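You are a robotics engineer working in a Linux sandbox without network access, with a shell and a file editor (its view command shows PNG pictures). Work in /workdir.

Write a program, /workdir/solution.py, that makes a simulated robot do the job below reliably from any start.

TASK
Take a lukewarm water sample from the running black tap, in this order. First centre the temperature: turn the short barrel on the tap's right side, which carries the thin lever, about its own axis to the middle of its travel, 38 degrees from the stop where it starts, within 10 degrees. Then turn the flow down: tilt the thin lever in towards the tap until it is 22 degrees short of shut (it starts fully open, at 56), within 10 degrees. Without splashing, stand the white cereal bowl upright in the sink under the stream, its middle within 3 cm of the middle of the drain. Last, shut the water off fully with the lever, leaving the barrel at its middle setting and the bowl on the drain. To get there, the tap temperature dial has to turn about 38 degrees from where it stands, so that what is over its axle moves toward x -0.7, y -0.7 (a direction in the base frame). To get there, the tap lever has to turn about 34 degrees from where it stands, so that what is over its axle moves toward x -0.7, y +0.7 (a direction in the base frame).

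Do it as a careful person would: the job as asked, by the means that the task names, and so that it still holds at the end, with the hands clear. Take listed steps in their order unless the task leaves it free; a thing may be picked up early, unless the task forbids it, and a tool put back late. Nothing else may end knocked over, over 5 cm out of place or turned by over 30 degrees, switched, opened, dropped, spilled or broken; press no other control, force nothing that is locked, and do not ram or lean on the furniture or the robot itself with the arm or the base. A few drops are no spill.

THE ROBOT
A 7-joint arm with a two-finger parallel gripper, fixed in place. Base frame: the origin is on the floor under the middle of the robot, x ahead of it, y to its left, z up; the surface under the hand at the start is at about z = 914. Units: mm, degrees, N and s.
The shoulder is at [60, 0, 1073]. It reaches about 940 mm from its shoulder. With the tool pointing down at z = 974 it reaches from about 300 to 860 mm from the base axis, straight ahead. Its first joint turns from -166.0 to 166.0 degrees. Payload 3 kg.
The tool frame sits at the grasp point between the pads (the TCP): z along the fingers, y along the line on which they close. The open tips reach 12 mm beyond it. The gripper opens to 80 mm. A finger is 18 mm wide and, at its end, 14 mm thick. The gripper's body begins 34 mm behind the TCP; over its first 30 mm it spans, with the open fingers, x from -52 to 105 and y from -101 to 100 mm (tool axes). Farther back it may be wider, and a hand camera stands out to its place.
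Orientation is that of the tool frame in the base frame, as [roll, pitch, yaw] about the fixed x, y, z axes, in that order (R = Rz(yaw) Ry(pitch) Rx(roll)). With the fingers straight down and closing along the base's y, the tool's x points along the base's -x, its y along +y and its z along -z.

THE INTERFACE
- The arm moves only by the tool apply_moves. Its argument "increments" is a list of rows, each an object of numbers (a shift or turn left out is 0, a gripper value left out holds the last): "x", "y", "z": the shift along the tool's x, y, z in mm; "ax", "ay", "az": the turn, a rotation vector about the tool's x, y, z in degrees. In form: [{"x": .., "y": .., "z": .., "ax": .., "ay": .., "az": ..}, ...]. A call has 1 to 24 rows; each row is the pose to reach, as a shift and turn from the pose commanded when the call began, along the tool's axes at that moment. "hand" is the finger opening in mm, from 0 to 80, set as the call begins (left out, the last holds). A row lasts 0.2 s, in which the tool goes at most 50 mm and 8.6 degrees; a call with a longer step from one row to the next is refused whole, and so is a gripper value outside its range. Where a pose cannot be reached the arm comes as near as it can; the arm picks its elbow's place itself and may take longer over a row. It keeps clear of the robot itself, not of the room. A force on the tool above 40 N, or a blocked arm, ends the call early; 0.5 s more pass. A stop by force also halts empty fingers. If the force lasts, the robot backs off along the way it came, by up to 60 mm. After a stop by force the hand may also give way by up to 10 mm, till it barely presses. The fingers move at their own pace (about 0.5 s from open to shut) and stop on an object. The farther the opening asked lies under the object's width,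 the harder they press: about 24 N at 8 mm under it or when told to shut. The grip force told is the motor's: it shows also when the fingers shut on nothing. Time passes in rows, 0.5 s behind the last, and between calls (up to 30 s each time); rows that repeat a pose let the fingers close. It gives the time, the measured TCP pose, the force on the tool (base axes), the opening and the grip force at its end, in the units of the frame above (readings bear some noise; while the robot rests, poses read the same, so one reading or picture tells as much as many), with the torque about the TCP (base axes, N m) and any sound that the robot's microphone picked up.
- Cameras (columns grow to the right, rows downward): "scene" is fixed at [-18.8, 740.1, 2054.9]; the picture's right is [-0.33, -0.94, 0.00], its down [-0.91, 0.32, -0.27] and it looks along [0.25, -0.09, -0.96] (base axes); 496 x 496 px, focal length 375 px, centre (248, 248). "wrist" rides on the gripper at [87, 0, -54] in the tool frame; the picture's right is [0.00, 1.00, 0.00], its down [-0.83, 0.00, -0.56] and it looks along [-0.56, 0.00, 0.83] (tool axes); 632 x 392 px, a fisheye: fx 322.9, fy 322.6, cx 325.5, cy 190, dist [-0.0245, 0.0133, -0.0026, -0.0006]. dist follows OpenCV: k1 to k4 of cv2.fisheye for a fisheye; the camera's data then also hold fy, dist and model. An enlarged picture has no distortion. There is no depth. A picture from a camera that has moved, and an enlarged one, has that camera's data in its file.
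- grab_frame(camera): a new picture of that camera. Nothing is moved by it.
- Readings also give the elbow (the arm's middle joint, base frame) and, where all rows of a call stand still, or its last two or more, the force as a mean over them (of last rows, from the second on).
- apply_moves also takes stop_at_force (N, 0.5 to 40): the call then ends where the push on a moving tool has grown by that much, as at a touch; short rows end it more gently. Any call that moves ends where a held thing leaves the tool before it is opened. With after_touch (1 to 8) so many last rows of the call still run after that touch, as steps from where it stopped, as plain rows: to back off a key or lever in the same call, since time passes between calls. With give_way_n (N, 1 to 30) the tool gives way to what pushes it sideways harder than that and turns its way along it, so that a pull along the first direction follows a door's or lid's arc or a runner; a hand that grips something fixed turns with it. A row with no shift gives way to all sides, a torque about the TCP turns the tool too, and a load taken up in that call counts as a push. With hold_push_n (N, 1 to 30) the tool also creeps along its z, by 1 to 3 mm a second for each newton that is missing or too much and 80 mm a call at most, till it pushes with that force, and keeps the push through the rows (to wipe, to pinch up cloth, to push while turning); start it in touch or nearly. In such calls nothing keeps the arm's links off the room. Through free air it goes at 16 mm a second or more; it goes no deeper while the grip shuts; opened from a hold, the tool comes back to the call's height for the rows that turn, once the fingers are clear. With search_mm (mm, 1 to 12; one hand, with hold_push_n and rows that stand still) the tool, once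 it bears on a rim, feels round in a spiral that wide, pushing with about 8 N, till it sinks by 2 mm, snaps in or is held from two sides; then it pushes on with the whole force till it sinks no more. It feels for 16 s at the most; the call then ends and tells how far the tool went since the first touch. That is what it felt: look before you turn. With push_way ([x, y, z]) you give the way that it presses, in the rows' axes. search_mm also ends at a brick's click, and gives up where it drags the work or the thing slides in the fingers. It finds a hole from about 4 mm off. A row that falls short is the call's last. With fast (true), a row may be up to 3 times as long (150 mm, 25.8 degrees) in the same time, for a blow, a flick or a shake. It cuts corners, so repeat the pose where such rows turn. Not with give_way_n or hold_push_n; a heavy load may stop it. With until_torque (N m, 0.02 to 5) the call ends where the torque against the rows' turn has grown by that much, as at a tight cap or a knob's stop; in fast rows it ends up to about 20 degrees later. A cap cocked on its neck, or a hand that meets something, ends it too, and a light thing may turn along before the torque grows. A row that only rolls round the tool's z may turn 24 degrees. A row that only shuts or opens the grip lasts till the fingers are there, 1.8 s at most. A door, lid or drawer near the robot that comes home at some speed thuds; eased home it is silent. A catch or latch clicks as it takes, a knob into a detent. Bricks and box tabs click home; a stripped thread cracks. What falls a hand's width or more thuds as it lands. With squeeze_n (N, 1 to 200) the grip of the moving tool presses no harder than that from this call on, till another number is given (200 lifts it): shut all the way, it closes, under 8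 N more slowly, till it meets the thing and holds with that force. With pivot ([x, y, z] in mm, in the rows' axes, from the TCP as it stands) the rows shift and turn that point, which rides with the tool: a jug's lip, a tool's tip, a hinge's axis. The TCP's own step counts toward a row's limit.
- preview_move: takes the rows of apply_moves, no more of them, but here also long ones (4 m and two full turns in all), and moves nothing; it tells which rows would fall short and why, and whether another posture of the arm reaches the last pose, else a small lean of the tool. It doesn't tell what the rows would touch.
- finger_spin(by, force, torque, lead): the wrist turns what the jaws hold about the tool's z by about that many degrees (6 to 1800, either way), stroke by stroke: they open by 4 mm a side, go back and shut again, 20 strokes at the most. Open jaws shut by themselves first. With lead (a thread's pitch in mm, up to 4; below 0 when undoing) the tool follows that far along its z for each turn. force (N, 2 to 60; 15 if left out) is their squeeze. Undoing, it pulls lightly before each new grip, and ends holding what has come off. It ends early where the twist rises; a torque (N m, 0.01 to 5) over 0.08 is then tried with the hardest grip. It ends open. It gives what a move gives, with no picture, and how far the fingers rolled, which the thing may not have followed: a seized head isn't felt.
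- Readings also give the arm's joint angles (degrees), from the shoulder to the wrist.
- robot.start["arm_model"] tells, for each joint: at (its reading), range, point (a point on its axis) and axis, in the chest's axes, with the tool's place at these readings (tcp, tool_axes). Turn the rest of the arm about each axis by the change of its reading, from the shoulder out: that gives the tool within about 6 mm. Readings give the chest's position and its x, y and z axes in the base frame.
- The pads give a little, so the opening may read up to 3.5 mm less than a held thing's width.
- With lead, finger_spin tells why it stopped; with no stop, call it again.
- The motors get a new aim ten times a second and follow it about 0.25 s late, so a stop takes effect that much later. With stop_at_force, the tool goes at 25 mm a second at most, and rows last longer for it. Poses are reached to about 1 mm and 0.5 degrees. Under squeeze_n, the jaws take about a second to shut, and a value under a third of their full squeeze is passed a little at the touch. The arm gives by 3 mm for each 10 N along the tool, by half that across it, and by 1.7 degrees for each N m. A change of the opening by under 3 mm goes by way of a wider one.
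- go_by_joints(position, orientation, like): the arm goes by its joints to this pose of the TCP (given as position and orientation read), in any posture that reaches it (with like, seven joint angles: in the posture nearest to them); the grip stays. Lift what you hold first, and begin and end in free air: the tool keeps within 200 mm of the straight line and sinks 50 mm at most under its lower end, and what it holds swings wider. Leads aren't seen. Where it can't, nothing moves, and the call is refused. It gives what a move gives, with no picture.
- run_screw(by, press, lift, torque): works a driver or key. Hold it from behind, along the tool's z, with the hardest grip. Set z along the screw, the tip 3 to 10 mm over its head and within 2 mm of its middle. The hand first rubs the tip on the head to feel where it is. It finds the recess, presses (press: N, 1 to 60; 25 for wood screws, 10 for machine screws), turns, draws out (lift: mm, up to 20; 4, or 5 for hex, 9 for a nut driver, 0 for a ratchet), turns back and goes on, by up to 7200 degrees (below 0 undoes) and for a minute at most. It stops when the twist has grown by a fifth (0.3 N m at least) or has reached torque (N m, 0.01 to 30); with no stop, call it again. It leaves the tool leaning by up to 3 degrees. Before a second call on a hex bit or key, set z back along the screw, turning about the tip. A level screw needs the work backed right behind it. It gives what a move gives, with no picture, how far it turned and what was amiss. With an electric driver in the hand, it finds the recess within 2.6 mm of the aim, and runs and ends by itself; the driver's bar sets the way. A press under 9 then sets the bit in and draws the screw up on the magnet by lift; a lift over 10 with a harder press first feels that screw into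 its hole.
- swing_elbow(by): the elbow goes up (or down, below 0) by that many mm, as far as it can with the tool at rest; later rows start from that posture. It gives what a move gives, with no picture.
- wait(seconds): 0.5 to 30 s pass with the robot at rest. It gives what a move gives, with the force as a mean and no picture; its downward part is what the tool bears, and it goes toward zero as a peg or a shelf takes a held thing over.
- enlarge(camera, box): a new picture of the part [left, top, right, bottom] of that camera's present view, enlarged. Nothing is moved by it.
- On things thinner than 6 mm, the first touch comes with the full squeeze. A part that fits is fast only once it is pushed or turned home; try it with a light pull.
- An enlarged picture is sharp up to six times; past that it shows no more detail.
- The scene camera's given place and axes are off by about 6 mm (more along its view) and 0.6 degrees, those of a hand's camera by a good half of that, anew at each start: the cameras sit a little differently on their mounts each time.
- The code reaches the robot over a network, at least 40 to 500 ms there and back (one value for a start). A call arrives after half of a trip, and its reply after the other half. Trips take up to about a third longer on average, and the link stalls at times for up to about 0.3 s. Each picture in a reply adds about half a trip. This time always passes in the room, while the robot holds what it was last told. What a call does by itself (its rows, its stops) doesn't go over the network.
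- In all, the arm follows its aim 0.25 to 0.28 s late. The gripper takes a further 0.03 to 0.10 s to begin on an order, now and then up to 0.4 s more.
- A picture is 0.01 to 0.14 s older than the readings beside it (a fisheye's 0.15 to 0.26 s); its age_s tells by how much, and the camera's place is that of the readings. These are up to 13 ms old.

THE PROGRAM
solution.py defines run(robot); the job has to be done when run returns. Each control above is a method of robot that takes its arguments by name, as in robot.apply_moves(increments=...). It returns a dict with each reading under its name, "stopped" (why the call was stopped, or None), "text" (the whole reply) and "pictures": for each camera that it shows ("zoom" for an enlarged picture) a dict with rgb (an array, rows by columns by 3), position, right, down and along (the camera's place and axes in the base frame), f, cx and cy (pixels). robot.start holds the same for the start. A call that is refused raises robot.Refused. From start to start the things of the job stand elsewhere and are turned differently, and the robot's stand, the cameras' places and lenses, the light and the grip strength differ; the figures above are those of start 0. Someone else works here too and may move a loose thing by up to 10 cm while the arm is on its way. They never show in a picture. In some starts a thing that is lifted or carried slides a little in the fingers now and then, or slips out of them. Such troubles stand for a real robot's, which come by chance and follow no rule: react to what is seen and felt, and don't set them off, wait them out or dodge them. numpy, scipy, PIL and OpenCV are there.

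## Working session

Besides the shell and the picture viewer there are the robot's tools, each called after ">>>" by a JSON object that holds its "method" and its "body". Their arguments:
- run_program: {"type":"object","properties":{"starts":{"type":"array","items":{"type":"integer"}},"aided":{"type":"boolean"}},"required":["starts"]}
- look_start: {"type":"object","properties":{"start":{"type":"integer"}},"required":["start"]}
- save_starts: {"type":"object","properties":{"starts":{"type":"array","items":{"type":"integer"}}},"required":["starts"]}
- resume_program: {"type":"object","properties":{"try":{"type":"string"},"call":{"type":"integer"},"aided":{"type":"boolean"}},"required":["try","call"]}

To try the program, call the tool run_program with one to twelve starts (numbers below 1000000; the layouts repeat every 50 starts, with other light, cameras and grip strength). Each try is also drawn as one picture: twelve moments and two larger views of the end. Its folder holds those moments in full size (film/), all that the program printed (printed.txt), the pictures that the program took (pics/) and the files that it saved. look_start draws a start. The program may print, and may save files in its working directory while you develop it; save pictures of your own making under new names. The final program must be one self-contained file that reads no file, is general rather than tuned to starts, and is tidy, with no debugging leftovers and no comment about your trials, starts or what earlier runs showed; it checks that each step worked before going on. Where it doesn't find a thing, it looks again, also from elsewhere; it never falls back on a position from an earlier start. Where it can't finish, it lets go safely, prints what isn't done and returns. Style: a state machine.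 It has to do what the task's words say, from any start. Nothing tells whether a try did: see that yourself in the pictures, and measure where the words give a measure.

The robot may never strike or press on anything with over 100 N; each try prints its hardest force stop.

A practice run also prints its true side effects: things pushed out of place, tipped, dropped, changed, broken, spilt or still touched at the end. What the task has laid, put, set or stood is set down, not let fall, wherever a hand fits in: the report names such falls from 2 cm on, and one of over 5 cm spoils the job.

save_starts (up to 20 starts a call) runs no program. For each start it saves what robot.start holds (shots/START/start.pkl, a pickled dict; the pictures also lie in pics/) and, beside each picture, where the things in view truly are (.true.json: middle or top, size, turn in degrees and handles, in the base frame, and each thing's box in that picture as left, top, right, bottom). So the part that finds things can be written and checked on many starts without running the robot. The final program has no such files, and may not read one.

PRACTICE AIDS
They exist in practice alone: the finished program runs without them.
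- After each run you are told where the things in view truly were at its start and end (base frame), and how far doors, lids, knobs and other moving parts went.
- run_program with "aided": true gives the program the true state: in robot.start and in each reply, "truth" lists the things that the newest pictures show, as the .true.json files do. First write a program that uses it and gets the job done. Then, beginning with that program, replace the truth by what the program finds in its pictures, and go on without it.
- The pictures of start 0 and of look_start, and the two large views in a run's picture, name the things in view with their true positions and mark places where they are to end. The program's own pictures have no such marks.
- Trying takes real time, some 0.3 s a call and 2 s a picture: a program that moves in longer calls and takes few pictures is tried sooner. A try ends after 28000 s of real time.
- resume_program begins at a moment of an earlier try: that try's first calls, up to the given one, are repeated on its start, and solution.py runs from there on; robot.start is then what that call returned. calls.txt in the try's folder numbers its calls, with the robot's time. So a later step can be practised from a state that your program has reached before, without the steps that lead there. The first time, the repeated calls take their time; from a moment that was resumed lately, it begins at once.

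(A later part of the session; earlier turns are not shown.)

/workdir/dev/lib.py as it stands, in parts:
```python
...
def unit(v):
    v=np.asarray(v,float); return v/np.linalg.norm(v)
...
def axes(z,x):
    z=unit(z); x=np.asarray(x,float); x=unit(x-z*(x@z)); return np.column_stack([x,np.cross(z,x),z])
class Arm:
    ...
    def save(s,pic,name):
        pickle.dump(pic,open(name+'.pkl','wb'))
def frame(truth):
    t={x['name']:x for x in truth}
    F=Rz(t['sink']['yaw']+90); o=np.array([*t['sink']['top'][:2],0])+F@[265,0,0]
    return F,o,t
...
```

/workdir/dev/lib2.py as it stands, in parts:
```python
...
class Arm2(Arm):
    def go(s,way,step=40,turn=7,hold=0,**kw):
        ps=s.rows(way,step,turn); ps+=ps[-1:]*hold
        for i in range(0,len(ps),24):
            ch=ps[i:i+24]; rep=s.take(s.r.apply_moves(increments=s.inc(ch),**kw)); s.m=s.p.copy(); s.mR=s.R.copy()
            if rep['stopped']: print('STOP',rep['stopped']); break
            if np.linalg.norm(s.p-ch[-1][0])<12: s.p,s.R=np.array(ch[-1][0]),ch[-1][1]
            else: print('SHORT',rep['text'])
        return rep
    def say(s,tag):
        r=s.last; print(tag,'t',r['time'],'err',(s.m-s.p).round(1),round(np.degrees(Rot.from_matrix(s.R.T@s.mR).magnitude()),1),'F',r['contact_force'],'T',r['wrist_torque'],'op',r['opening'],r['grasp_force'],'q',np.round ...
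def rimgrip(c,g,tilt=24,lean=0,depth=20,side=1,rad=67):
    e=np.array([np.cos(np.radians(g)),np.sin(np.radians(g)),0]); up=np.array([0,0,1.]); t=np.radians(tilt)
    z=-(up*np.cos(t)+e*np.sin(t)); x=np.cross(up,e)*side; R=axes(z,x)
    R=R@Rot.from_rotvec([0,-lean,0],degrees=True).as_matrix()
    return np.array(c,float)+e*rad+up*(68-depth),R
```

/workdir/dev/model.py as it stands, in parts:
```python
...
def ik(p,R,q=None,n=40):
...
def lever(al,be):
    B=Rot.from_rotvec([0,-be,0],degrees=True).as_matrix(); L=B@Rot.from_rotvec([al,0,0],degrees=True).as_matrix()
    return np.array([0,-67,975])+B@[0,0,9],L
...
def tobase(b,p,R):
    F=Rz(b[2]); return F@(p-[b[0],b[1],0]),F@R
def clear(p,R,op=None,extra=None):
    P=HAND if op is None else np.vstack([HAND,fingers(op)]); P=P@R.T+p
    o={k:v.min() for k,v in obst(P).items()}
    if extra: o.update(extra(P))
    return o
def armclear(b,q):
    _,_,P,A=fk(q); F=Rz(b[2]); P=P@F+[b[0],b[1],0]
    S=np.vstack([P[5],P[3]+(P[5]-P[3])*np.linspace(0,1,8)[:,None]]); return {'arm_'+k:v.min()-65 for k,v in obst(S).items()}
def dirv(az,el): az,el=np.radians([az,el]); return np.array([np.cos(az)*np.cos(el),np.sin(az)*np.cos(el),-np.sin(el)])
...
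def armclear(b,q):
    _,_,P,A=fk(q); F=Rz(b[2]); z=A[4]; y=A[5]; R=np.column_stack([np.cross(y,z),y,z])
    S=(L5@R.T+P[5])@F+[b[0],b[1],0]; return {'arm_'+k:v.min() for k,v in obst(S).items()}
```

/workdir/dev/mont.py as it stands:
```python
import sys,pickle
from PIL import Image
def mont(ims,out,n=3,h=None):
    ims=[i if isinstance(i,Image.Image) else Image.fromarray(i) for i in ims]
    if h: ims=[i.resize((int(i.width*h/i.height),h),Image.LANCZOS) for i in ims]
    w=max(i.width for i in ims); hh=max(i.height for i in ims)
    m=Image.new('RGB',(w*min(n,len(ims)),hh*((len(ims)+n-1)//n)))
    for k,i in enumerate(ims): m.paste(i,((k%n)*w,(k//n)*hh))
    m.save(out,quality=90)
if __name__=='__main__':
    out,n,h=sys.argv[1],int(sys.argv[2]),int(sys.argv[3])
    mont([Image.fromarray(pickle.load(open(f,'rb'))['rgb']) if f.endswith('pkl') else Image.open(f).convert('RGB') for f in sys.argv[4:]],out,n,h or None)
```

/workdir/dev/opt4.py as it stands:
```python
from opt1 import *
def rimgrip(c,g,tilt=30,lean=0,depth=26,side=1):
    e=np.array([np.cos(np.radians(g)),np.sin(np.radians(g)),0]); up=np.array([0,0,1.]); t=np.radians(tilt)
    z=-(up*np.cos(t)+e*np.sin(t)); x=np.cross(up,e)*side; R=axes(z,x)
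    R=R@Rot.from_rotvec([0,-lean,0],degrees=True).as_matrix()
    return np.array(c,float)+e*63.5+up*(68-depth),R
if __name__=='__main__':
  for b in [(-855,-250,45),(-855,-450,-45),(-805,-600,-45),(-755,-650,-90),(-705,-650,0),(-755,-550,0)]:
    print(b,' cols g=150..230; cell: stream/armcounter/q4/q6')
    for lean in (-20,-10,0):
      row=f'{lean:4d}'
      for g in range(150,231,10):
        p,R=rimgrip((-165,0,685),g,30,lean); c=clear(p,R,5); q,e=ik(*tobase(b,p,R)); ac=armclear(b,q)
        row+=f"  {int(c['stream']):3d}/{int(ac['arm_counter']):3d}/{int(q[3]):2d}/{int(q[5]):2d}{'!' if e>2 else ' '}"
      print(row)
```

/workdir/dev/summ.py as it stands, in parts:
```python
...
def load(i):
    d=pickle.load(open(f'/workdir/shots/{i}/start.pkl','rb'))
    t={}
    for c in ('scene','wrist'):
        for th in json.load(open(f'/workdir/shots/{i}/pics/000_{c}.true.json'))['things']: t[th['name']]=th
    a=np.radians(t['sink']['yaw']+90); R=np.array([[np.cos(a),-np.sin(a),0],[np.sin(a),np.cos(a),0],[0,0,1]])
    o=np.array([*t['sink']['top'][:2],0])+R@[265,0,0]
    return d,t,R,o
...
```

View /workdir/dev/a.jpg

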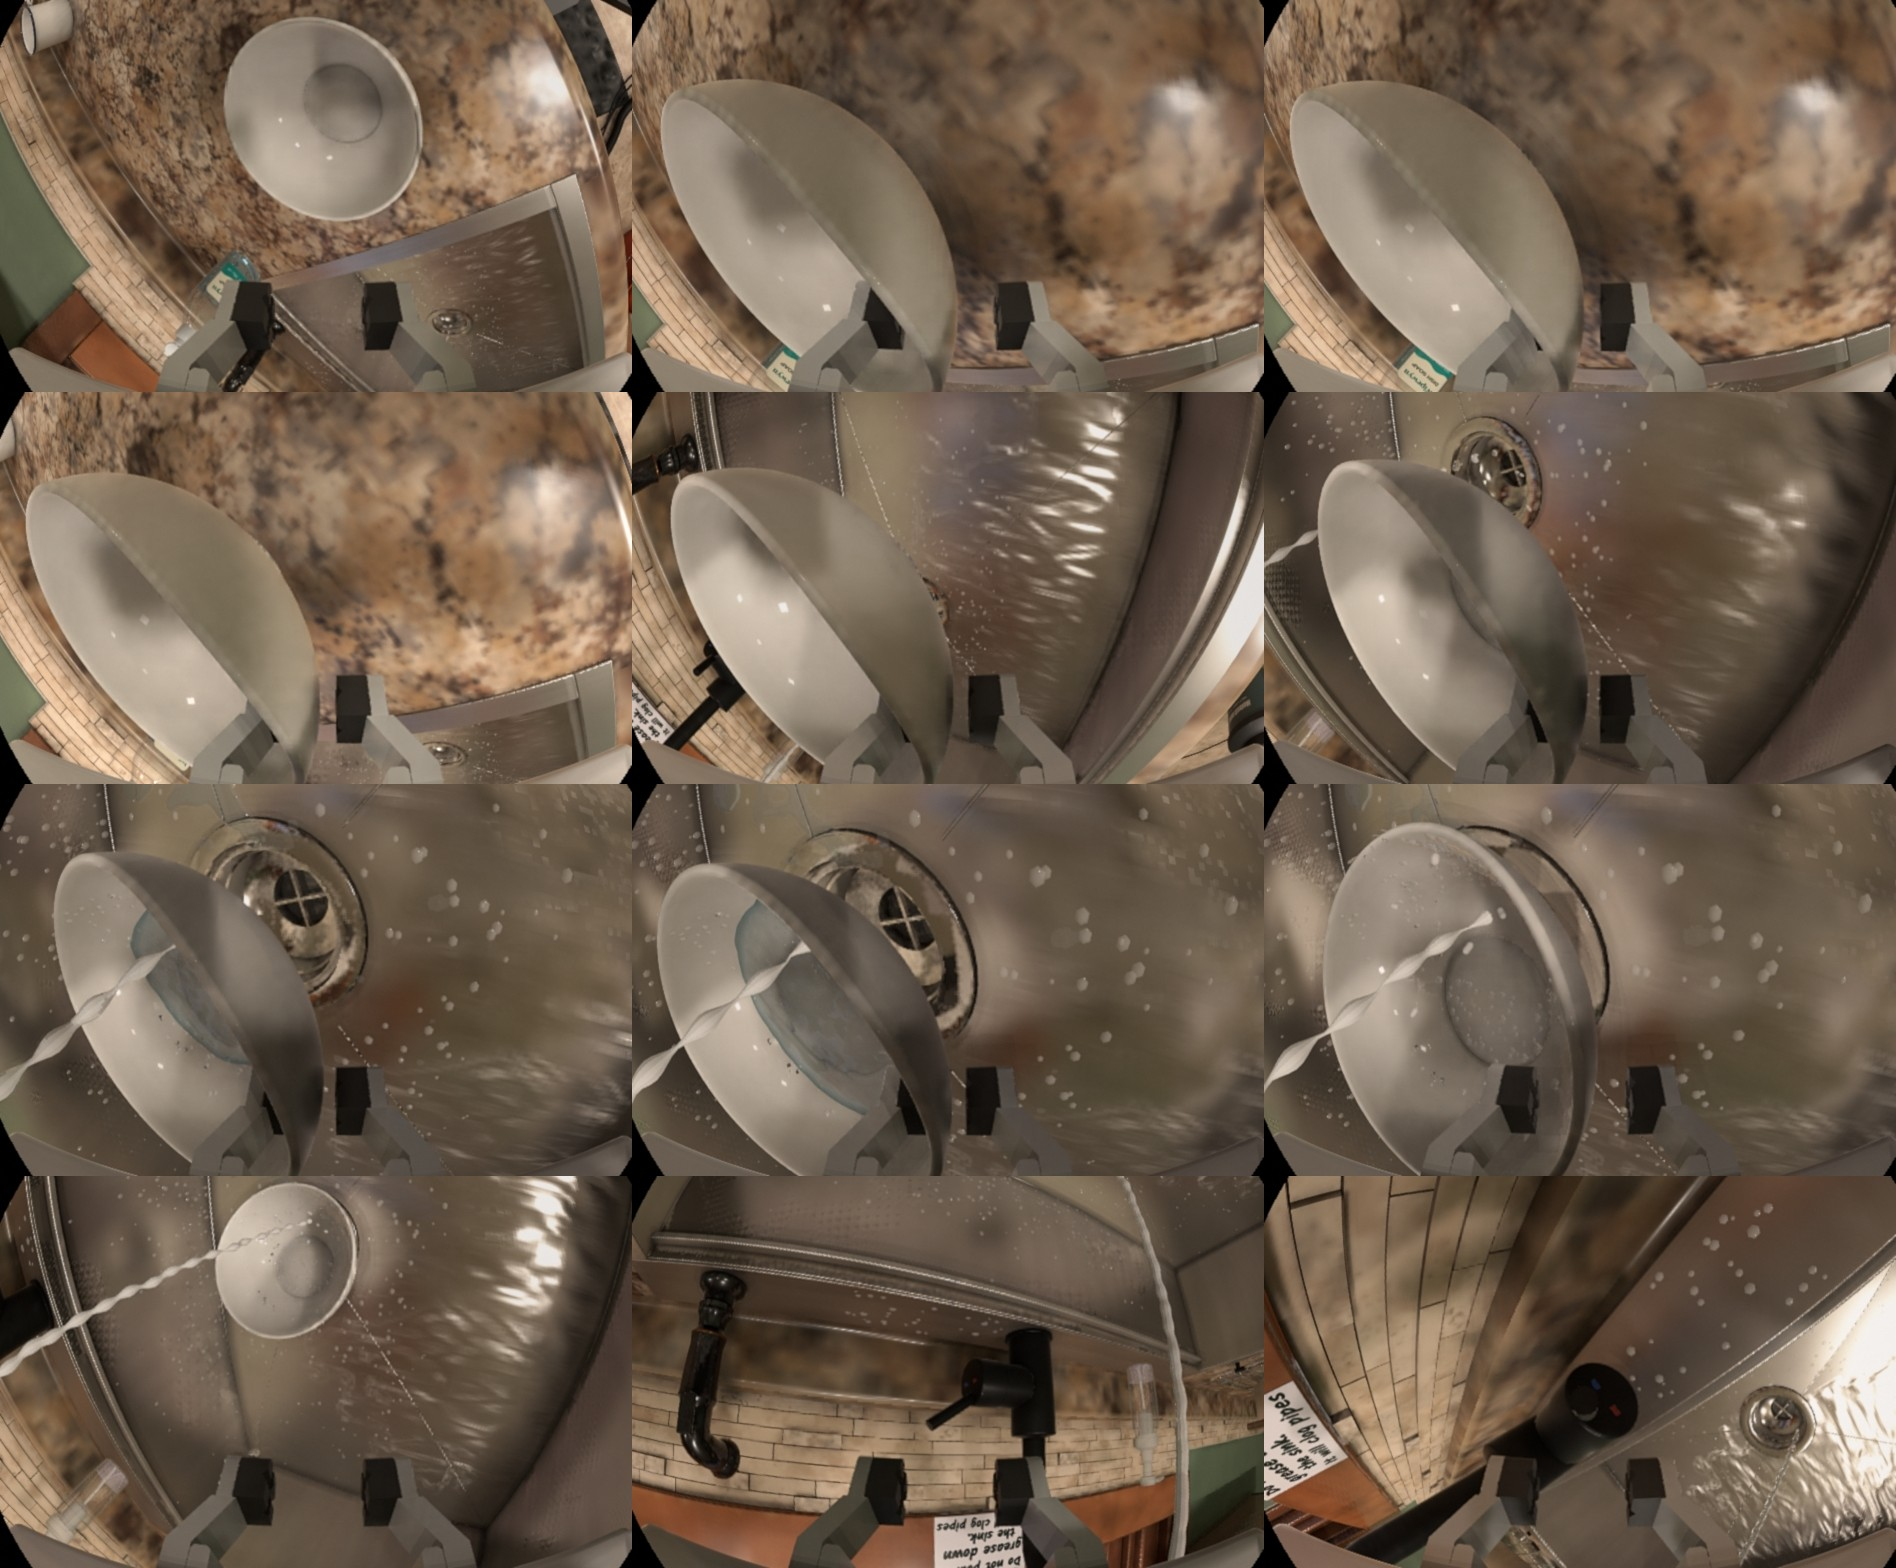

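View /workdir/dev/b.jpg

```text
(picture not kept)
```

```bash
cd /workdir; cat runs/009_start*/printed.txt; python3 dev/mont.py dev/a.jpg 4 330 runs/009_start3/w{0,1,2,3}c.pkl runs/009_start6/w{0,1,2,3}c.pkl runs/009_start8/w{0,1,2,3}c.pkl
```

```text
(16, 12) op 0.0 0.0 30.6 shift [ 28.  -5. -18.] 0 later [ 28.  -5. -18.] 0
(24, 20) op 0.2 0.2 30.4 shift [ 44. -36. -18.] 0 later [ 44. -36. -18.] 0
(32, 26) op 0.2 0.2 30.4 shift [ 48. -40. -18.] 0 later [ 48. -40. -18.] 0
(22, 27) op 0.0 0.0 31.0 shift [ 33. -25. -18.] 0 later [ 33. -25. -18.] 0
(16, 12) op 11.5 11.6 22.7 shift [ 1. -1. -2.] 2 later [ 1.  0. -2.] 2
(24, 20) op 12.3 12.3 23.2 shift [ 3. -1.  2.] 0 later [ 3. -1.  2.] 0
(32, 26) op 6.8 6.8 22.7 shift [ 1. -1.  1.] 1 later [ 1. -1.  1.] 1
(22, 27) op 0.0 0.0 17.7 shift [ 41. -25. -18.] 0 later [ 41. -25. -18.] 0
(16, 12) op 11.2 11.3 37.0 shift [ 2.  0. -1.] 2 later [ 2.  0. -1.] 1
(24, 20) op 11.8 11.7 37.2 shift [2. 0. 2.] 1 later [3. 0. 2.] 1
(32, 26) op 6.2 6.2 36.8 shift [2. 1. 1.] 0 later [2. 1. 1.] 0
(22, 27) op 5.4 4.8 36.7 shift [-1.  2. -5.] 7 later [-1.  2. -5.] 7
```

View /workdir/dev/a.jpg

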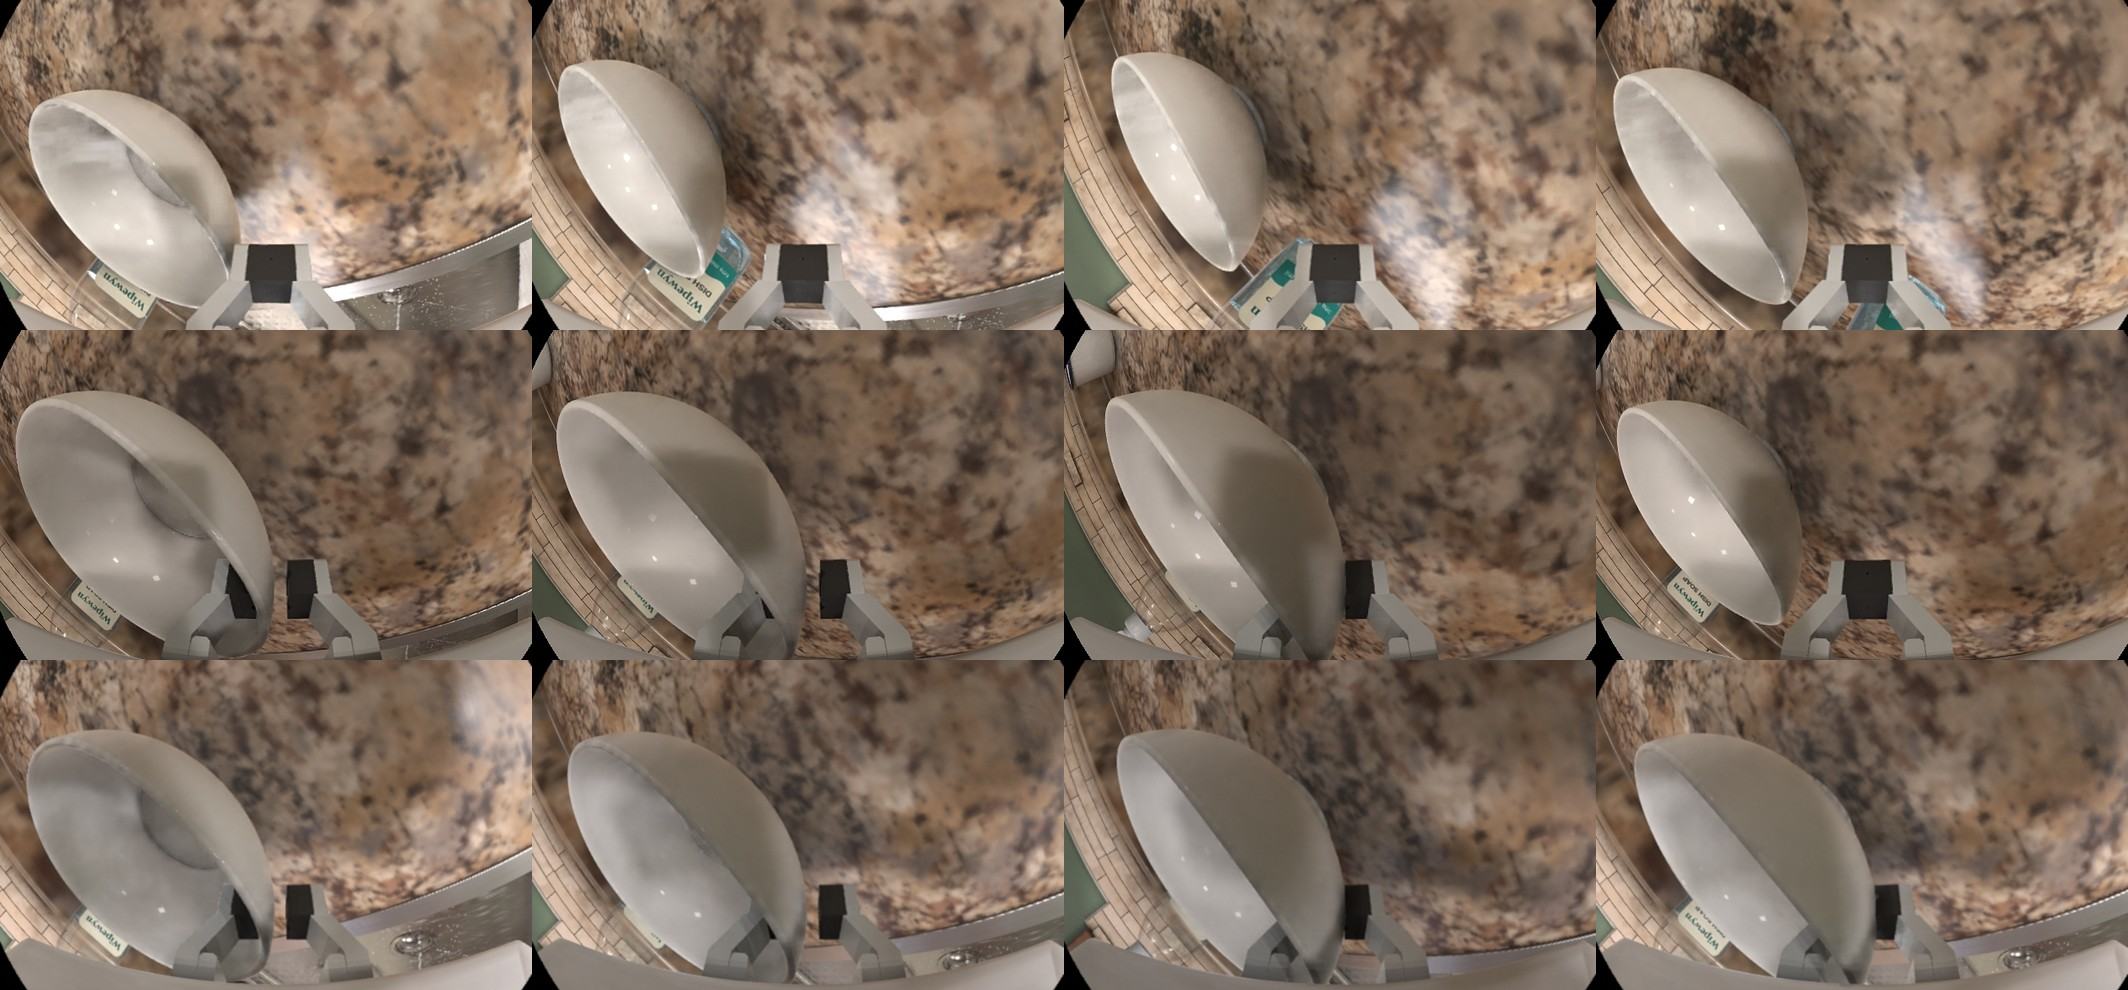

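```bash
cd /workdir; cat dev/opt5.py; cat dev/e8.py; cat runs/010_start4/printed.txt | cut -c1-220 | tail -22; python3 -c "
import pickle;d=pickle.load(open('shots/0/start.pkl','rb'));print(d['arm_model']);print({k:v for k,v in d['pictures']['wrist'].items() if k!='rgb'});print(d.keys())"
```

```text
from opt1 import *
from opt4 import rimgrip
for b in [(-855,-250,45),(-855,-450,-45),(-805,-600,-45),(-755,-650,-90),(-705,-650,0),(-755,-550,0)]:
    print(b)
    for tilt,depth in ((10,12),(16,12),(22,20),(29,26)):
      res=[]
      for lean in range(-36,30,6):
       for g in list(range(130,241,8))+list(range(270,331,8)):
        p,R=rimgrip((-165,0,685),g,tilt,lean,depth); p[:2]+=(p[:2]-[-165,0])/63.5*(26-depth)*.45
        c=clear(p,R,5)
        if c['stream']<2 or c['counter']<0: continue
        q,e=ik(*tobase(b,p,R),n=25); ac=armclear(b,q)
        if e<2 and q[3]>42: res.append((min(c['stream']+5,ac['arm_counter']),g,lean,int(c['stream']),int(ac['arm_counter']),int(c['counter']),int(q[3]),int(q[5])))
      res.sort(reverse=True); print('  tilt',tilt,[r[1:] for r in res[:3]])
def run(robot):
    a=Arm2(robot); F,o,t=frame(robot.start['truth'])
    W=lambda p,R:(o+F@np.array(p,float),F@R)
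    base=F.T@(-o); print(base)
    g,lean=(178,-4) if base[1]<-600 else (162,-16)
    G=lambda c:W(*rimgrip(c,g,16,lean,12,1,70))
    a.go([G((-300,-250,1000)),G((-270,0,900)),G((-180,5,750)),G((-165,0,685))],hand=11,step=30,hold=2); a.say('at')
    for k in range(1,20):
        a.go([G((-165-4*k,0,685))]); e=F.T@(a.m-a.p); print(4*k,e.round(1),round(np.degrees(Rot.from_matrix(a.R.T@a.mR).magnitude()),1),end=' | ')
        if np.linalg.norm(e)>3.5 or a.last['stopped']: break
    a.say('end'); print(a.last['joint angles'])
    a.go([G((-175,0,720)),G((-270,0,900))])
[-755.02499936 -649.83113191    0.        ]
at t 6.8 err [-0.1  0.4  0.6] 0.3 F [0.2, -0.5, -0.9] T [0.02, -0.01, 0.01] op 10.6 0.1 q [7, 67, 4, 63, -26, 48, -16] []
4 [-0.4  0.6  0.1] 0.3 | 8 [0.2 0.3 0.7] 0.3 | 12 [0.4 0.  0.7] 0.3 | 16 [0.5 0.5 0.6] 0.3 | 20 [0.4 0.5 0.1] 0.3 | 24 [0.1 0.5 0.3] 0.3 | 28 [-0.3  0.8  0.4] 0.3 | 32 [0.3 0.5 0.5] 0.3 | 36 [0.  0.5 0.4] 0.3 | 40 [ 3.4 
[8.9, 61.9, 3.6, 72.2, -27.6, 44.0, -12.0]
{'at': [22.39, -13.56, 0.49, 112.05, 0.11, 81.51, 22.85], 'range': [[-164.0, 164.0], [-99.0, 99.0], [-164.0, 164.0], [6.0, 174.0], [-164.0, 164.0], [-33.0, 179.0], [-209.0, 119.0]], 'point': [[60.0, 0.0, 0.0], [60.0, 0.0, 0.0], [-8.5, -28.2, 307.2], [65.4, 3.0, 326.5], [426.5, 155.3, 351.5], [426.5, 155.3, 351.5], [507.6, 189.5, 244.5]], 'axis': [[0.0, 0.0, 1.0], [-0.3809, 0.9246, 0.0], [-0.2168, -0.0893, 0.9721], [-0.3886, 0.9214, -0.002], [0.9114, 0.3841, -0.1476], [-0.3883, 0.9215, -0.0001], [0.0002, 0.0, -1.0]], 'slides': [False, False, False, False, False, False, False], 'tcp': [507.6, 189.5, 144.5], 'tool_axes': [[-1.0, 0.0, -0.0002], [0.0, 1.0, 0.0], [0.0002, 0.0, -1.0]]}
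{'position': array([ 420.3,  190.5, 1272.2]), 'right': array([-6.e-04,  1.e+00,  1.e-04]), 'down': array([8.272e-01, 4.000e-04, 5.618e-01]), 'along': array([ 5.618e-01,  4.000e-04, -8.272e-01]), 'f': 322.9, 'cx': 325.5, 'cy': 190.0, 'fy': 322.6, 'dist': array([-0.0245,  0.0133, -0.0026, -0.0006]), 'model': 'fisheye', 'age_s': 0.234}
dict_keys(['stopped', 'text', 'time', 'position', 'orientation', 'contact_force', 'wrist_torque', 'opening', 'grasp_force', 'joint angles', 'elbow', 'chest position', 'chest axes', 'pictures', 'arm_model'])
```

```bash
cd /workdir/dev; cat > opt6.py <<'E'
from model import *
from lib2 import rimgrip
import lib2; lib2.np=np
E
cat > opt6.py <<'E'
from model import *
exec(open('lib2.py').read())
B=[(-855,-250,45),(-855,-351,45),(-855,-450,-45),(-805,-500,0),(-805,-600,-45),(-755,-650,-90),(-705,-650,0),(-755,-550,0)]
for tilt,depth,rad in ((16,12,70),(24,20,67),(30,26,63)):
  for lean in (0,-8,-16,-24):
    for g in (156,168,180):
        p,R=rimgrip((-165,0,685),g,tilt,lean,depth,1,rad); c=clear(p,R,20); o=[]
        for b in B:
            q,e=ik(*tobase(b,p,R),n=25); o.append('%4d/%2d%s'%(armclear(b,q)['arm_counter']+25,q[3],'!' if e>2 else ' '))
        print(tilt,lean,g,'stream %d counter %d'%(c['stream'],c['counter']),' '.join(o))
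E
python3 opt6.py
```

```text
16 0 156 stream 4 counter 27   40/103    40/86    39/83    45/78    35/51    24/31!   44/38    49/74 
16 0 168 stream 3 counter 27   33/107    33/92    33/90    38/85    34/64    29/53    47/59    42/83 
16 0 180 stream 1 counter 27   30/111    30/97    30/95    34/91    31/73    32/65    45/70    39/89 
16 -8 156 stream 11 counter 26   51/97    49/78    49/75    55/67    33/34!   26/24!   39/25!   58/63 
16 -8 168 stream 11 counter 26   38/103    39/86    39/84    43/78    34/51    23/31!   43/37    47/74 
16 -8 180 stream 8 counter 26   31/107    32/93    32/90    37/85    34/65    28/53    45/59    41/83 
16 -16 156 stream 17 counter 25   63/90    56/68    54/64    58/52    29/23!   28/20!   44/21!   60/43 
16 -16 168 stream 16 counter 25   46/97    44/79    43/76    50/67    27/34!   21/24!   33/25!   53/62 
16 -16 180 stream 14 counter 25   34/103    34/87    34/84    38/78    29/52    16/24!   38/37    42/74 
16 -24 156 stream 23 counter 25   69/82    56/53    51/46    38/23!   28/19!   29/16!   46/17!   45/24!
16 -24 168 stream 22 counter 25   52/91    45/69    43/65    46/52    18/23!   17/20!   32/20!   48/42 
16 -24 180 stream 20 counter 25   37/98    34/80    33/77    39/69    19/32!    9/25!   22/25!   43/63 
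24 0 156 stream 4 counter 17   21/103    23/87    22/84    27/78    17/52     0/23!   22/34    33/74 
24 0 168 stream 3 counter 17   15/109    14/94    15/91    22/86    17/66    12/56    27/59    30/83 
24 0 180 stream 1 counter 17   11/113     8/99     9/97    20/93    14/76    14/68    31/72    27/91 
24 -8 156 stream 11 counter 16   31/98    27/80    25/76    33/68     9/30!   11/38!   25/40!   37/63 
24 -8 168 stream 11 counter 16   23/104    21/88    21/86    25/79    14/54     7/32    23/40    33/75 
24 -8 180 stream 8 counter 16   16/109    14/95    15/93    24/88    17/68    12/58    29/61    30/85 
24 -16 156 stream 17 counter 15   42/91    34/70    31/66    34/53     8/25!    7/22!   19/22!   35/43 
24 -16 168 stream 16 counter 15   28/99    25/81    23/78    30/70     0/23!    1/28!   18/33!   33/64 
24 -16 180 stream 14 counter 15   22/105    19/90    19/87    23/81    13/58     6/41    24/45    29/77 
24 -24 156 stream 23 counter 14   47/83    32/56    28/50    22/31!    8/20!    9/18!   22/18!   15/14!
24 -24 168 stream 22 counter 14   35/93    27/72    25/68    28/56    -1/17!   -1/23!   13/22!   28/47 
24 -24 180 stream 20 counter 14   25/100    20/83    18/80    24/72     6/37    -7/28!    5/28!   25/67 
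30 0 156 stream 4 counter 9   17/103    14/87    14/84    18/77     6/51    -9/21!    5/26    25/73 
30 0 168 stream 3 counter 9    2/109     5/94     5/91    16/86     8/67     2/56    20/59    23/83 
30 0 180 stream 1 counter 9   -3/113    -4/100    -3/97    11/93     7/76     3/68    23/72    22/91 
30 -8 156 stream 11 counter 8   24/98    20/80    18/77    22/67    -4/29!   -9/28!    1/27!   24/62 
30 -8 168 stream 10 counter 8   18/104    11/89    11/86    18/79     5/55    -3/35    12/39    24/75 
30 -8 180 stream 9 counter 8    2/110     5/95     5/93    18/88     8/69     2/60    20/62    24/85 
30 -16 156 stream 17 counter 6   29/92    20/70    20/66    22/53     0/41!   -5/23!    6/22!   22/41 
30 -16 168 stream 17 counter 6   25/99    16/82    16/79    18/70    -8/26    -9/30!    0/28!   23/65 
30 -16 180 stream 15 counter 6   20/105    10/90    10/88    18/82     5/59    -1/45    15/46    22/78 
30 -24 156 stream 23 counter 2   33/84    22/57    17/51     7/31!   -4/22!   -3/19!    8/18!    5/27!
30 -24 168 stream 22 counter 2   24/93    14/73    13/70    15/57    -9/28!   -9/24!    1/23!   16/47 
30 -24 180 stream 20 counter 2   23/101    12/84    11/81    14/73    -5/42    -8/32!   -1/31!   18/68 /workdir/dev/model.py:23: RuntimeWarning: divide by zero encountered in scalar divide
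  dq=Ji@e+(np.eye(7)-Ji@J)@g*(it<n-6); dq*=min(1,.3/abs(dq).max()); q=np.clip(q+np.degrees(dq),RG[:,0],RG[:,1])
```

```bash
cd /workdir; cat > dev/e9.py <<'E'
def run(robot):
    a=Arm2(robot); F,o,t=frame(robot.start['truth']); base=F.T@(-o)
    W=lambda p,R:(o+F@np.array(p,float),F@R)
    S={}
    def look(tag,cam='wrist'):
        r=robot.grab_frame(camera=cam); pic=r['pictures'][cam]; pic['p']=np.array(r['position']); pic['R']=Rot.from_euler('xyz',r['orientation'],degrees=True).as_matrix(); t={x['name']:x for x in r['truth']}
        S.update(t); pic['true']=dict(S); pic['seen']=list(t); pic['F']=F; pic['o']=o; pic['opening']=r['opening']; a.save(pic,'w'+tag)
        b=S['cereal bowl']; c=F.T@(np.array(b['centre'])-o)
        print('   ',tag,'t',r['time'],[S[n]['now'] for n in ('tap lever','tap temperature dial') if n in S],c.round(),b['tilt'],'cereal bowl' in t,{k:v for k,v in b.items() if k not in ('name','centre','size','yaw','tilt','foot_top_z','box')}); return c
    S.update(t)
    d=dirv(30,48); DN=(0,0,-1)
    def grip(al,be,back=0):
        A,L=lever(al,be); l=L[:,2]
        y=unit(np.cross(lever(56,be)[1][:,2],d)); R=np.column_stack([np.cross(y,d),y,d])
        if R[1,0]>0: R=R*[-1,-1,1]
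        return W(A+49*l-back*d,R)
    HUB=W((-300,-260,1150),axes(dirv(25,60),DN)); LOOK=W((-170,-175,1060),axes(dirv(25,50),DN))
    az=np.degrees(np.arctan2(-base[1],-165-base[0])); gs=np.clip(132+az,156,180)
    G=lambda c,g,back=0:(lambda p,R:W(p-back*R[:,2],R))(*rimgrip(c,g,18,-8,17,1,68.5))
    a.go([W((-420,-300,1230),axes(dirv(35,68),DN))],hand=80,hold=1); a.say('A'); look('A')
    a.go([W((-360,-70,1180),axes(dirv(5,66),DN))],hold=1); a.say('B'); look('B')
    a.go([G((-250,-110,920),gs)],hold=1); a.say('C'); look('C')
    a.go([W((-290,-200,1070),axes(dirv(25,60),DN)),LOOK],hold=1); a.say('D'); look('D')
    def work(s0,s1,tag,**kw):
        a.go([grip(*s0,120)],hand=30,hold=1); look(tag+'a')
        a.go([grip(*s0,45)]); a.go([grip(*s0)],step=15); a.go([grip(*s0)],hand=0,squeeze_n=15,hold=4); a.say('shut')
        a.go([grip(*(np.array(s0)+(np.array(s1)-s0)*f)) for f in np.arange(1,13)/12],**kw); a.say('mv')
        a.go([(a.p,a.R)],hand=30,hold=2); a.go([(a.p-120*a.R[:,2],a.R),LOOK],hold=1); look(tag+'d')
    work((56,0),(56,38),'0'); work((56,38),(16,38),'1')
    a.go([HUB],hold=1); c=look('S','scene'); c[2]=914
    near=np.hypot(*(c-base)[:2]); g=180 if near>480 else 140 if near>420 else 100
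    a.go([G(c+[0,0,170],g)],hand=40,hold=1); a.say('over'); c=look('H'); c[2]=914
    a.go([G(c+[0,0,50],g)],hold=1); c2=look('P'); c2[2]=914
    if np.linalg.norm(c2-c)>3: c=c2; a.go([G(c+[0,0,50],g)])
    a.go([G(c,g,35),G(c,g)],step=15); a.go([G(c,g)],hand=0,squeeze_n=200,hold=3); a.say('shut')
    a.go([G(c+[0,0,30],g)],step=10,hold=3); a.say('lift'); look('L')
    a.go([G((min(c[0],-320),c[1],950),g),G((-300,-250,955),gs),G((-270,-100,850),gs),G((-270,0,780),gs)],step=25,hold=2); a.say('low'); c=look('M')
    off=c-[-270,0,814]
    a.go([G(np.array((-165,0,715))-off,gs)],step=25,hold=2); a.say('under'); c=look('U'); off+=c-[-165,0,749]
    a.go([G(np.array((-165,0,705))-off,gs)]); a.go([G(np.array((-165,0,675))-off,gs)],step=3,stop_at_force=4); a.say('down'); print(F.T@(a.p-G(np.array((-165,0,685))-off,gs)[0])); look('T')
    a.go([(a.p,a.R)],hand=30,hold=3); a.say('open'); look('O')
    a.go([(a.p-a.R[:,2]*60,a.R),G((-230,0,830),gs)],hold=1); look('V'); 
    a.go([G((-250,-110,920),gs)],hold=1); look('W')
    a.go([W((-290,-200,1070),axes(dirv(25,60),DN))],hold=1); look('X')
    al=S['tap lever']['now']; work((al,38),(-12,38),'2',stop_at_force=14)
    a.go([W((-290,-200,1070),axes(dirv(25,60),DN)),G((-250,-110,920),gs)],hold=1); look('Y'); a.go([HUB],hold=1); look('Z','scene')
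E
cat dev/lib.py dev/lib2.py dev/e9.py > solution.py; cd dev; python3 - <<'E'
from model import *
exec(open('lib2.py').read())
d=dirv(30,48)
def grip(al,be,back=0):
    A,L=lever(al,be); l=L[:,2]
    y=unit(np.cross(lever(56,be)[1][:,2],d)); R=np.column_stack([np.cross(y,d),y,d])
    if R[1,0]>0: R=R*[-1,-1,1]
    return A+49*l-back*d,R
DN=(0,0,-1)
for n,(p,R),op in (('g0',grip(0,38),11),('g-12',grip(-12,38),30),('g56',grip(56,0),30),('b120',grip(0,38,120),30),('C',rimgrip((-250,-110,920),180,18,-8,17,1,68.5),80),('C2',rimgrip((-250,-110,920),156,18,-8,17,1,68.5),80),('B',((-360,-70,1180),axes(dirv(5,66),DN)),80),('D0',((-290,-200,1070),axes(dirv(25,60),DN)),80),('D',((-170,-175,1060),axes(dirv(25,50),DN)),80),('V',rimgrip((-230,0,830),180,18,-8,17,1,68.5),80)):
    print(n,{k:int(v) for k,v in clear(np.array(p),R,op).items()})
E
```

```text
g0 {'wall': 44, 'sill': 59, 'counter': 79, 'body': 30, 'neck': 39, 'stream': 39, 'sprayer': 88, 'shelf': 270}
g-12 {'wall': 43, 'sill': 59, 'counter': 73, 'body': 20, 'neck': 27, 'stream': 31, 'sprayer': 98, 'shelf': 280}
g56 {'wall': 21, 'sill': 39, 'counter': 61, 'body': 57, 'neck': 46, 'stream': 106, 'sprayer': 50, 'shelf': 231}
b120 {'wall': 113, 'sill': 81, 'counter': 181, 'body': 139, 'neck': 33, 'stream': 47, 'sprayer': 100, 'shelf': 244}
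C {'wall': 287, 'sill': 306, 'counter': 69, 'body': 223, 'neck': 86, 'stream': 76, 'sprayer': 256, 'shelf': 388}
C2 {'wall': 279, 'sill': 292, 'counter': 78, 'body': 219, 'neck': 76, 'stream': 73, 'sprayer': 259, 'shelf': 415}
B {'wall': 401, 'sill': 369, 'counter': 263, 'body': 362, 'neck': 170, 'stream': 176, 'sprayer': 360, 'shelf': 365}
D0 {'wall': 312, 'sill': 297, 'counter': 157, 'body': 311, 'neck': 165, 'stream': 166, 'sprayer': 219, 'shelf': 245}
D {'wall': 192, 'sill': 194, 'counter': 165, 'body': 194, 'neck': 68, 'stream': 68, 'sprayer': 106, 'shelf': 233}
V {'wall': 267, 'sill': 325, 'counter': 50, 'body': 190, 'neck': 123, 'stream': 35, 'sprayer': 323, 'shelf': 512}
```

>>> {"method": "run_program", "body": {"starts": [6,4], "aided": true}}

```text
start 6: the program crashed; ended at 4 s after 2 calls; force stops 0; side effects: none; picture: runs/011_start6/film.png
truly, at the start (base frame, mm): tap temperature dial middle [402.0, 807.0, 975.0], turned to 0.0 degrees (shut 0.0, open 75.0); tap lever middle [424.0, 785.0, 1003.0], turned to 56.0 degrees (shut 0.0, open 56.0); cereal bowl middle [625.0, 207.0, 948.0], turned 45.0 degrees; sink top [169.0, 665.0, 695.0], turned -45.0 degrees; sprayer trigger middle [565.0, 610.0, 1032.0], slid to -0.0 (shut 0.0, open 5.0); side sprayer middle [586.0, 641.0, 999.0], turned -45.0 degrees; flip lid middle [755.0, 374.0, 1085.0], turned to 112.0 degrees (shut 0.0, open 125.0); dish soap bottle middle [744.0, 362.0, 992.0], turned -45.0 degrees
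truly, at the end (base frame, mm): tap temperature dial middle [402.0, 807.0, 975.0], turned to 0.0 degrees (shut 0.0, open 75.0); tap lever middle [424.0, 785.0, 1003.0], turned to 56.0 degrees (shut 0.0, open 56.0); cereal bowl middle [625.0, 207.0, 948.0], turned 45.0 degrees; sink top [169.0, 665.0, 695.0], turned -45.0 degrees; sprayer trigger middle [565.0, 610.0, 1032.0], slid to -0.0 (shut 0.0, open 5.0)
truly, parts that move: tap temperature dial turns from 0 (shut) to 75 (open) degrees: 0 at the start, 0 to 0 on the way, 0 at the end; tap lever turns from 0 (shut) to 56 (open) degrees: 56 at the start, 56 to 56 on the way, 56 at the end; sprayer trigger slides from 0 (shut) to 5 (open) mm: -0 at the start, -0 to -0 on the way, -0 at the end; flip lid turns from 0 (shut) to 125 (open) degrees: 112 at the start, 112 to 112 on the way, 112 at the end
A t 3.2 err [-0.   0.  -0.1] 0.2 F [0.2, 0.5, -0.7] T [0.0, 0.0, -0.01] op 79.9 0.0 q [68, -41, -10, 139, 1, 61, -21] []
Traceback (most recent call last):
  File "solution.py", line 86, in run
    a.go([W((-420,-300,1230),axes(dirv(35,68),DN))],hand=80,hold=1); a.say('A'); look('A')
                                                                                 ~~~~^^^^^
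  File "solution.py", line 72, in look
    r=robot.grab_frame(camera=cam); pic=r['pictures'][cam]; pic['p']=np.array(r['position']); pic['R']=Rot.from_euler('xyz',r['orientation'],degrees=True).as_matrix(); t={x['name']:x for x in r['truth']}
                                                                              ~^^^^^^^^^^^^
KeyError: 'position'

start 4: the program crashed; ended at 2 s after 2 calls; force stops 0; side effects: none; picture: runs/011_start4/film.png
truly, at the start (base frame, mm): tap temperature dial middle [948.0, -120.0, 975.0], turned to 0.0 degrees (shut 0.0, open 75.0); tap lever middle [926.0, -141.0, 1003.0], turned to 56.0 degrees (shut 0.0, open 56.0); cereal bowl middle [342.0, -218.0, 948.0], turned 53.0 degrees; sink top [806.0, 113.0, 695.0], turned -135.0 degrees; flip lid middle [636.0, -352.0, 1085.0], turned to 112.0 degrees (shut 0.0, open 125.0); sprayer trigger middle [751.0, -283.0, 1032.0], slid to -0.0 (shut 0.0, open 5.0); dish soap bottle middle [624.0, -340.0, 992.0], turned -135.0 degrees; side sprayer middle [782.0, -303.0, 999.0], turned -135.0 degrees; arrow card middle [564.0, -476.0, 1402.0], turned 135.0 degrees; vase middle [648.0, -454.0, 1442.0], turned -139.0 degrees
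truly, at the end (base frame, mm): tap temperature dial middle [948.0, -120.0, 975.0], turned to 0.0 degrees (shut 0.0, open 75.0); tap lever middle [926.0, -141.0, 1003.0], turned to 56.0 degrees (shut 0.0, open 56.0); cereal bowl middle [342.0, -218.0, 948.0], turned 53.0 degrees; sink top [806.0, 113.0, 695.0], turned -135.0 degrees; flip lid middle [636.0, -352.0, 1085.0], turned to 112.0 degrees (shut 0.0, open 125.0); sprayer trigger middle [751.0, -283.0, 1032.0], slid to -0.0 (shut 0.0, open 5.0); dish soap bottle middle [624.0, -340.0, 992.0], turned -135.0 degrees
truly, parts that move: tap temperature dial turns from 0 (shut) to 75 (open) degrees: 0 at the start, 0 to 0 on the way, 0 at the end; tap lever turns from 0 (shut) to 56 (open) degrees: 56 at the start, 56 to 56 on the way, 56 at the end; flip lid turns from 0 (shut) to 125 (open) degrees: 112 at the start, 112 to 112 on the way, 112 at the end; sprayer trigger slides from 0 (shut) to 5 (open) mm: -0 at the start, -0 to -0 on the way, -0 at the end
A t 1.6 err [ 0.6 -0.6 -0.7] 0.3 F [0.2, -0.2, 0.2] T [0.0, 0.01, 0.01] op 80.1 0.0 q [-6, -37, 7, 137, 0, 59, 11] []
Traceback (most recent call last):
  File "solution.py", line 86, in run
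    a.go([W((-420,-300,1230),axes(dirv(35,68),DN))],hand=80,hold=1); a.say('A'); look('A')
                                                                                 ~~~~^^^^^
  File "solution.py", line 72, in look
    r=robot.grab_frame(camera=cam); pic=r['pictures'][cam]; pic['p']=np.array(r['position']); pic['R']=Rot.from_euler('xyz',r['orientation'],degrees=True).as_matrix(); t={x['name']:x for x in r['truth']}
                                                                              ~^^^^^^^^^^^^
KeyError: 'position'
```

```bash
cd /workdir; sed -i "s/pic\['p'\]=np.array(r\['position'\]); pic\['R'\]=Rot.from_euler('xyz',r\['orientation'\],degrees=True).as_matrix();/pic['p']=a.m; pic['R']=a.mR;/; s/r\['opening'\]; a.save/a.last['opening']; a.save/; s/'t',r\['time'\],\[S/'t',a.last['time'],[S/" dev/e9.py; cat dev/lib.py dev/lib2.py dev/e9.py > solution.py
```

```text
(no output)
```

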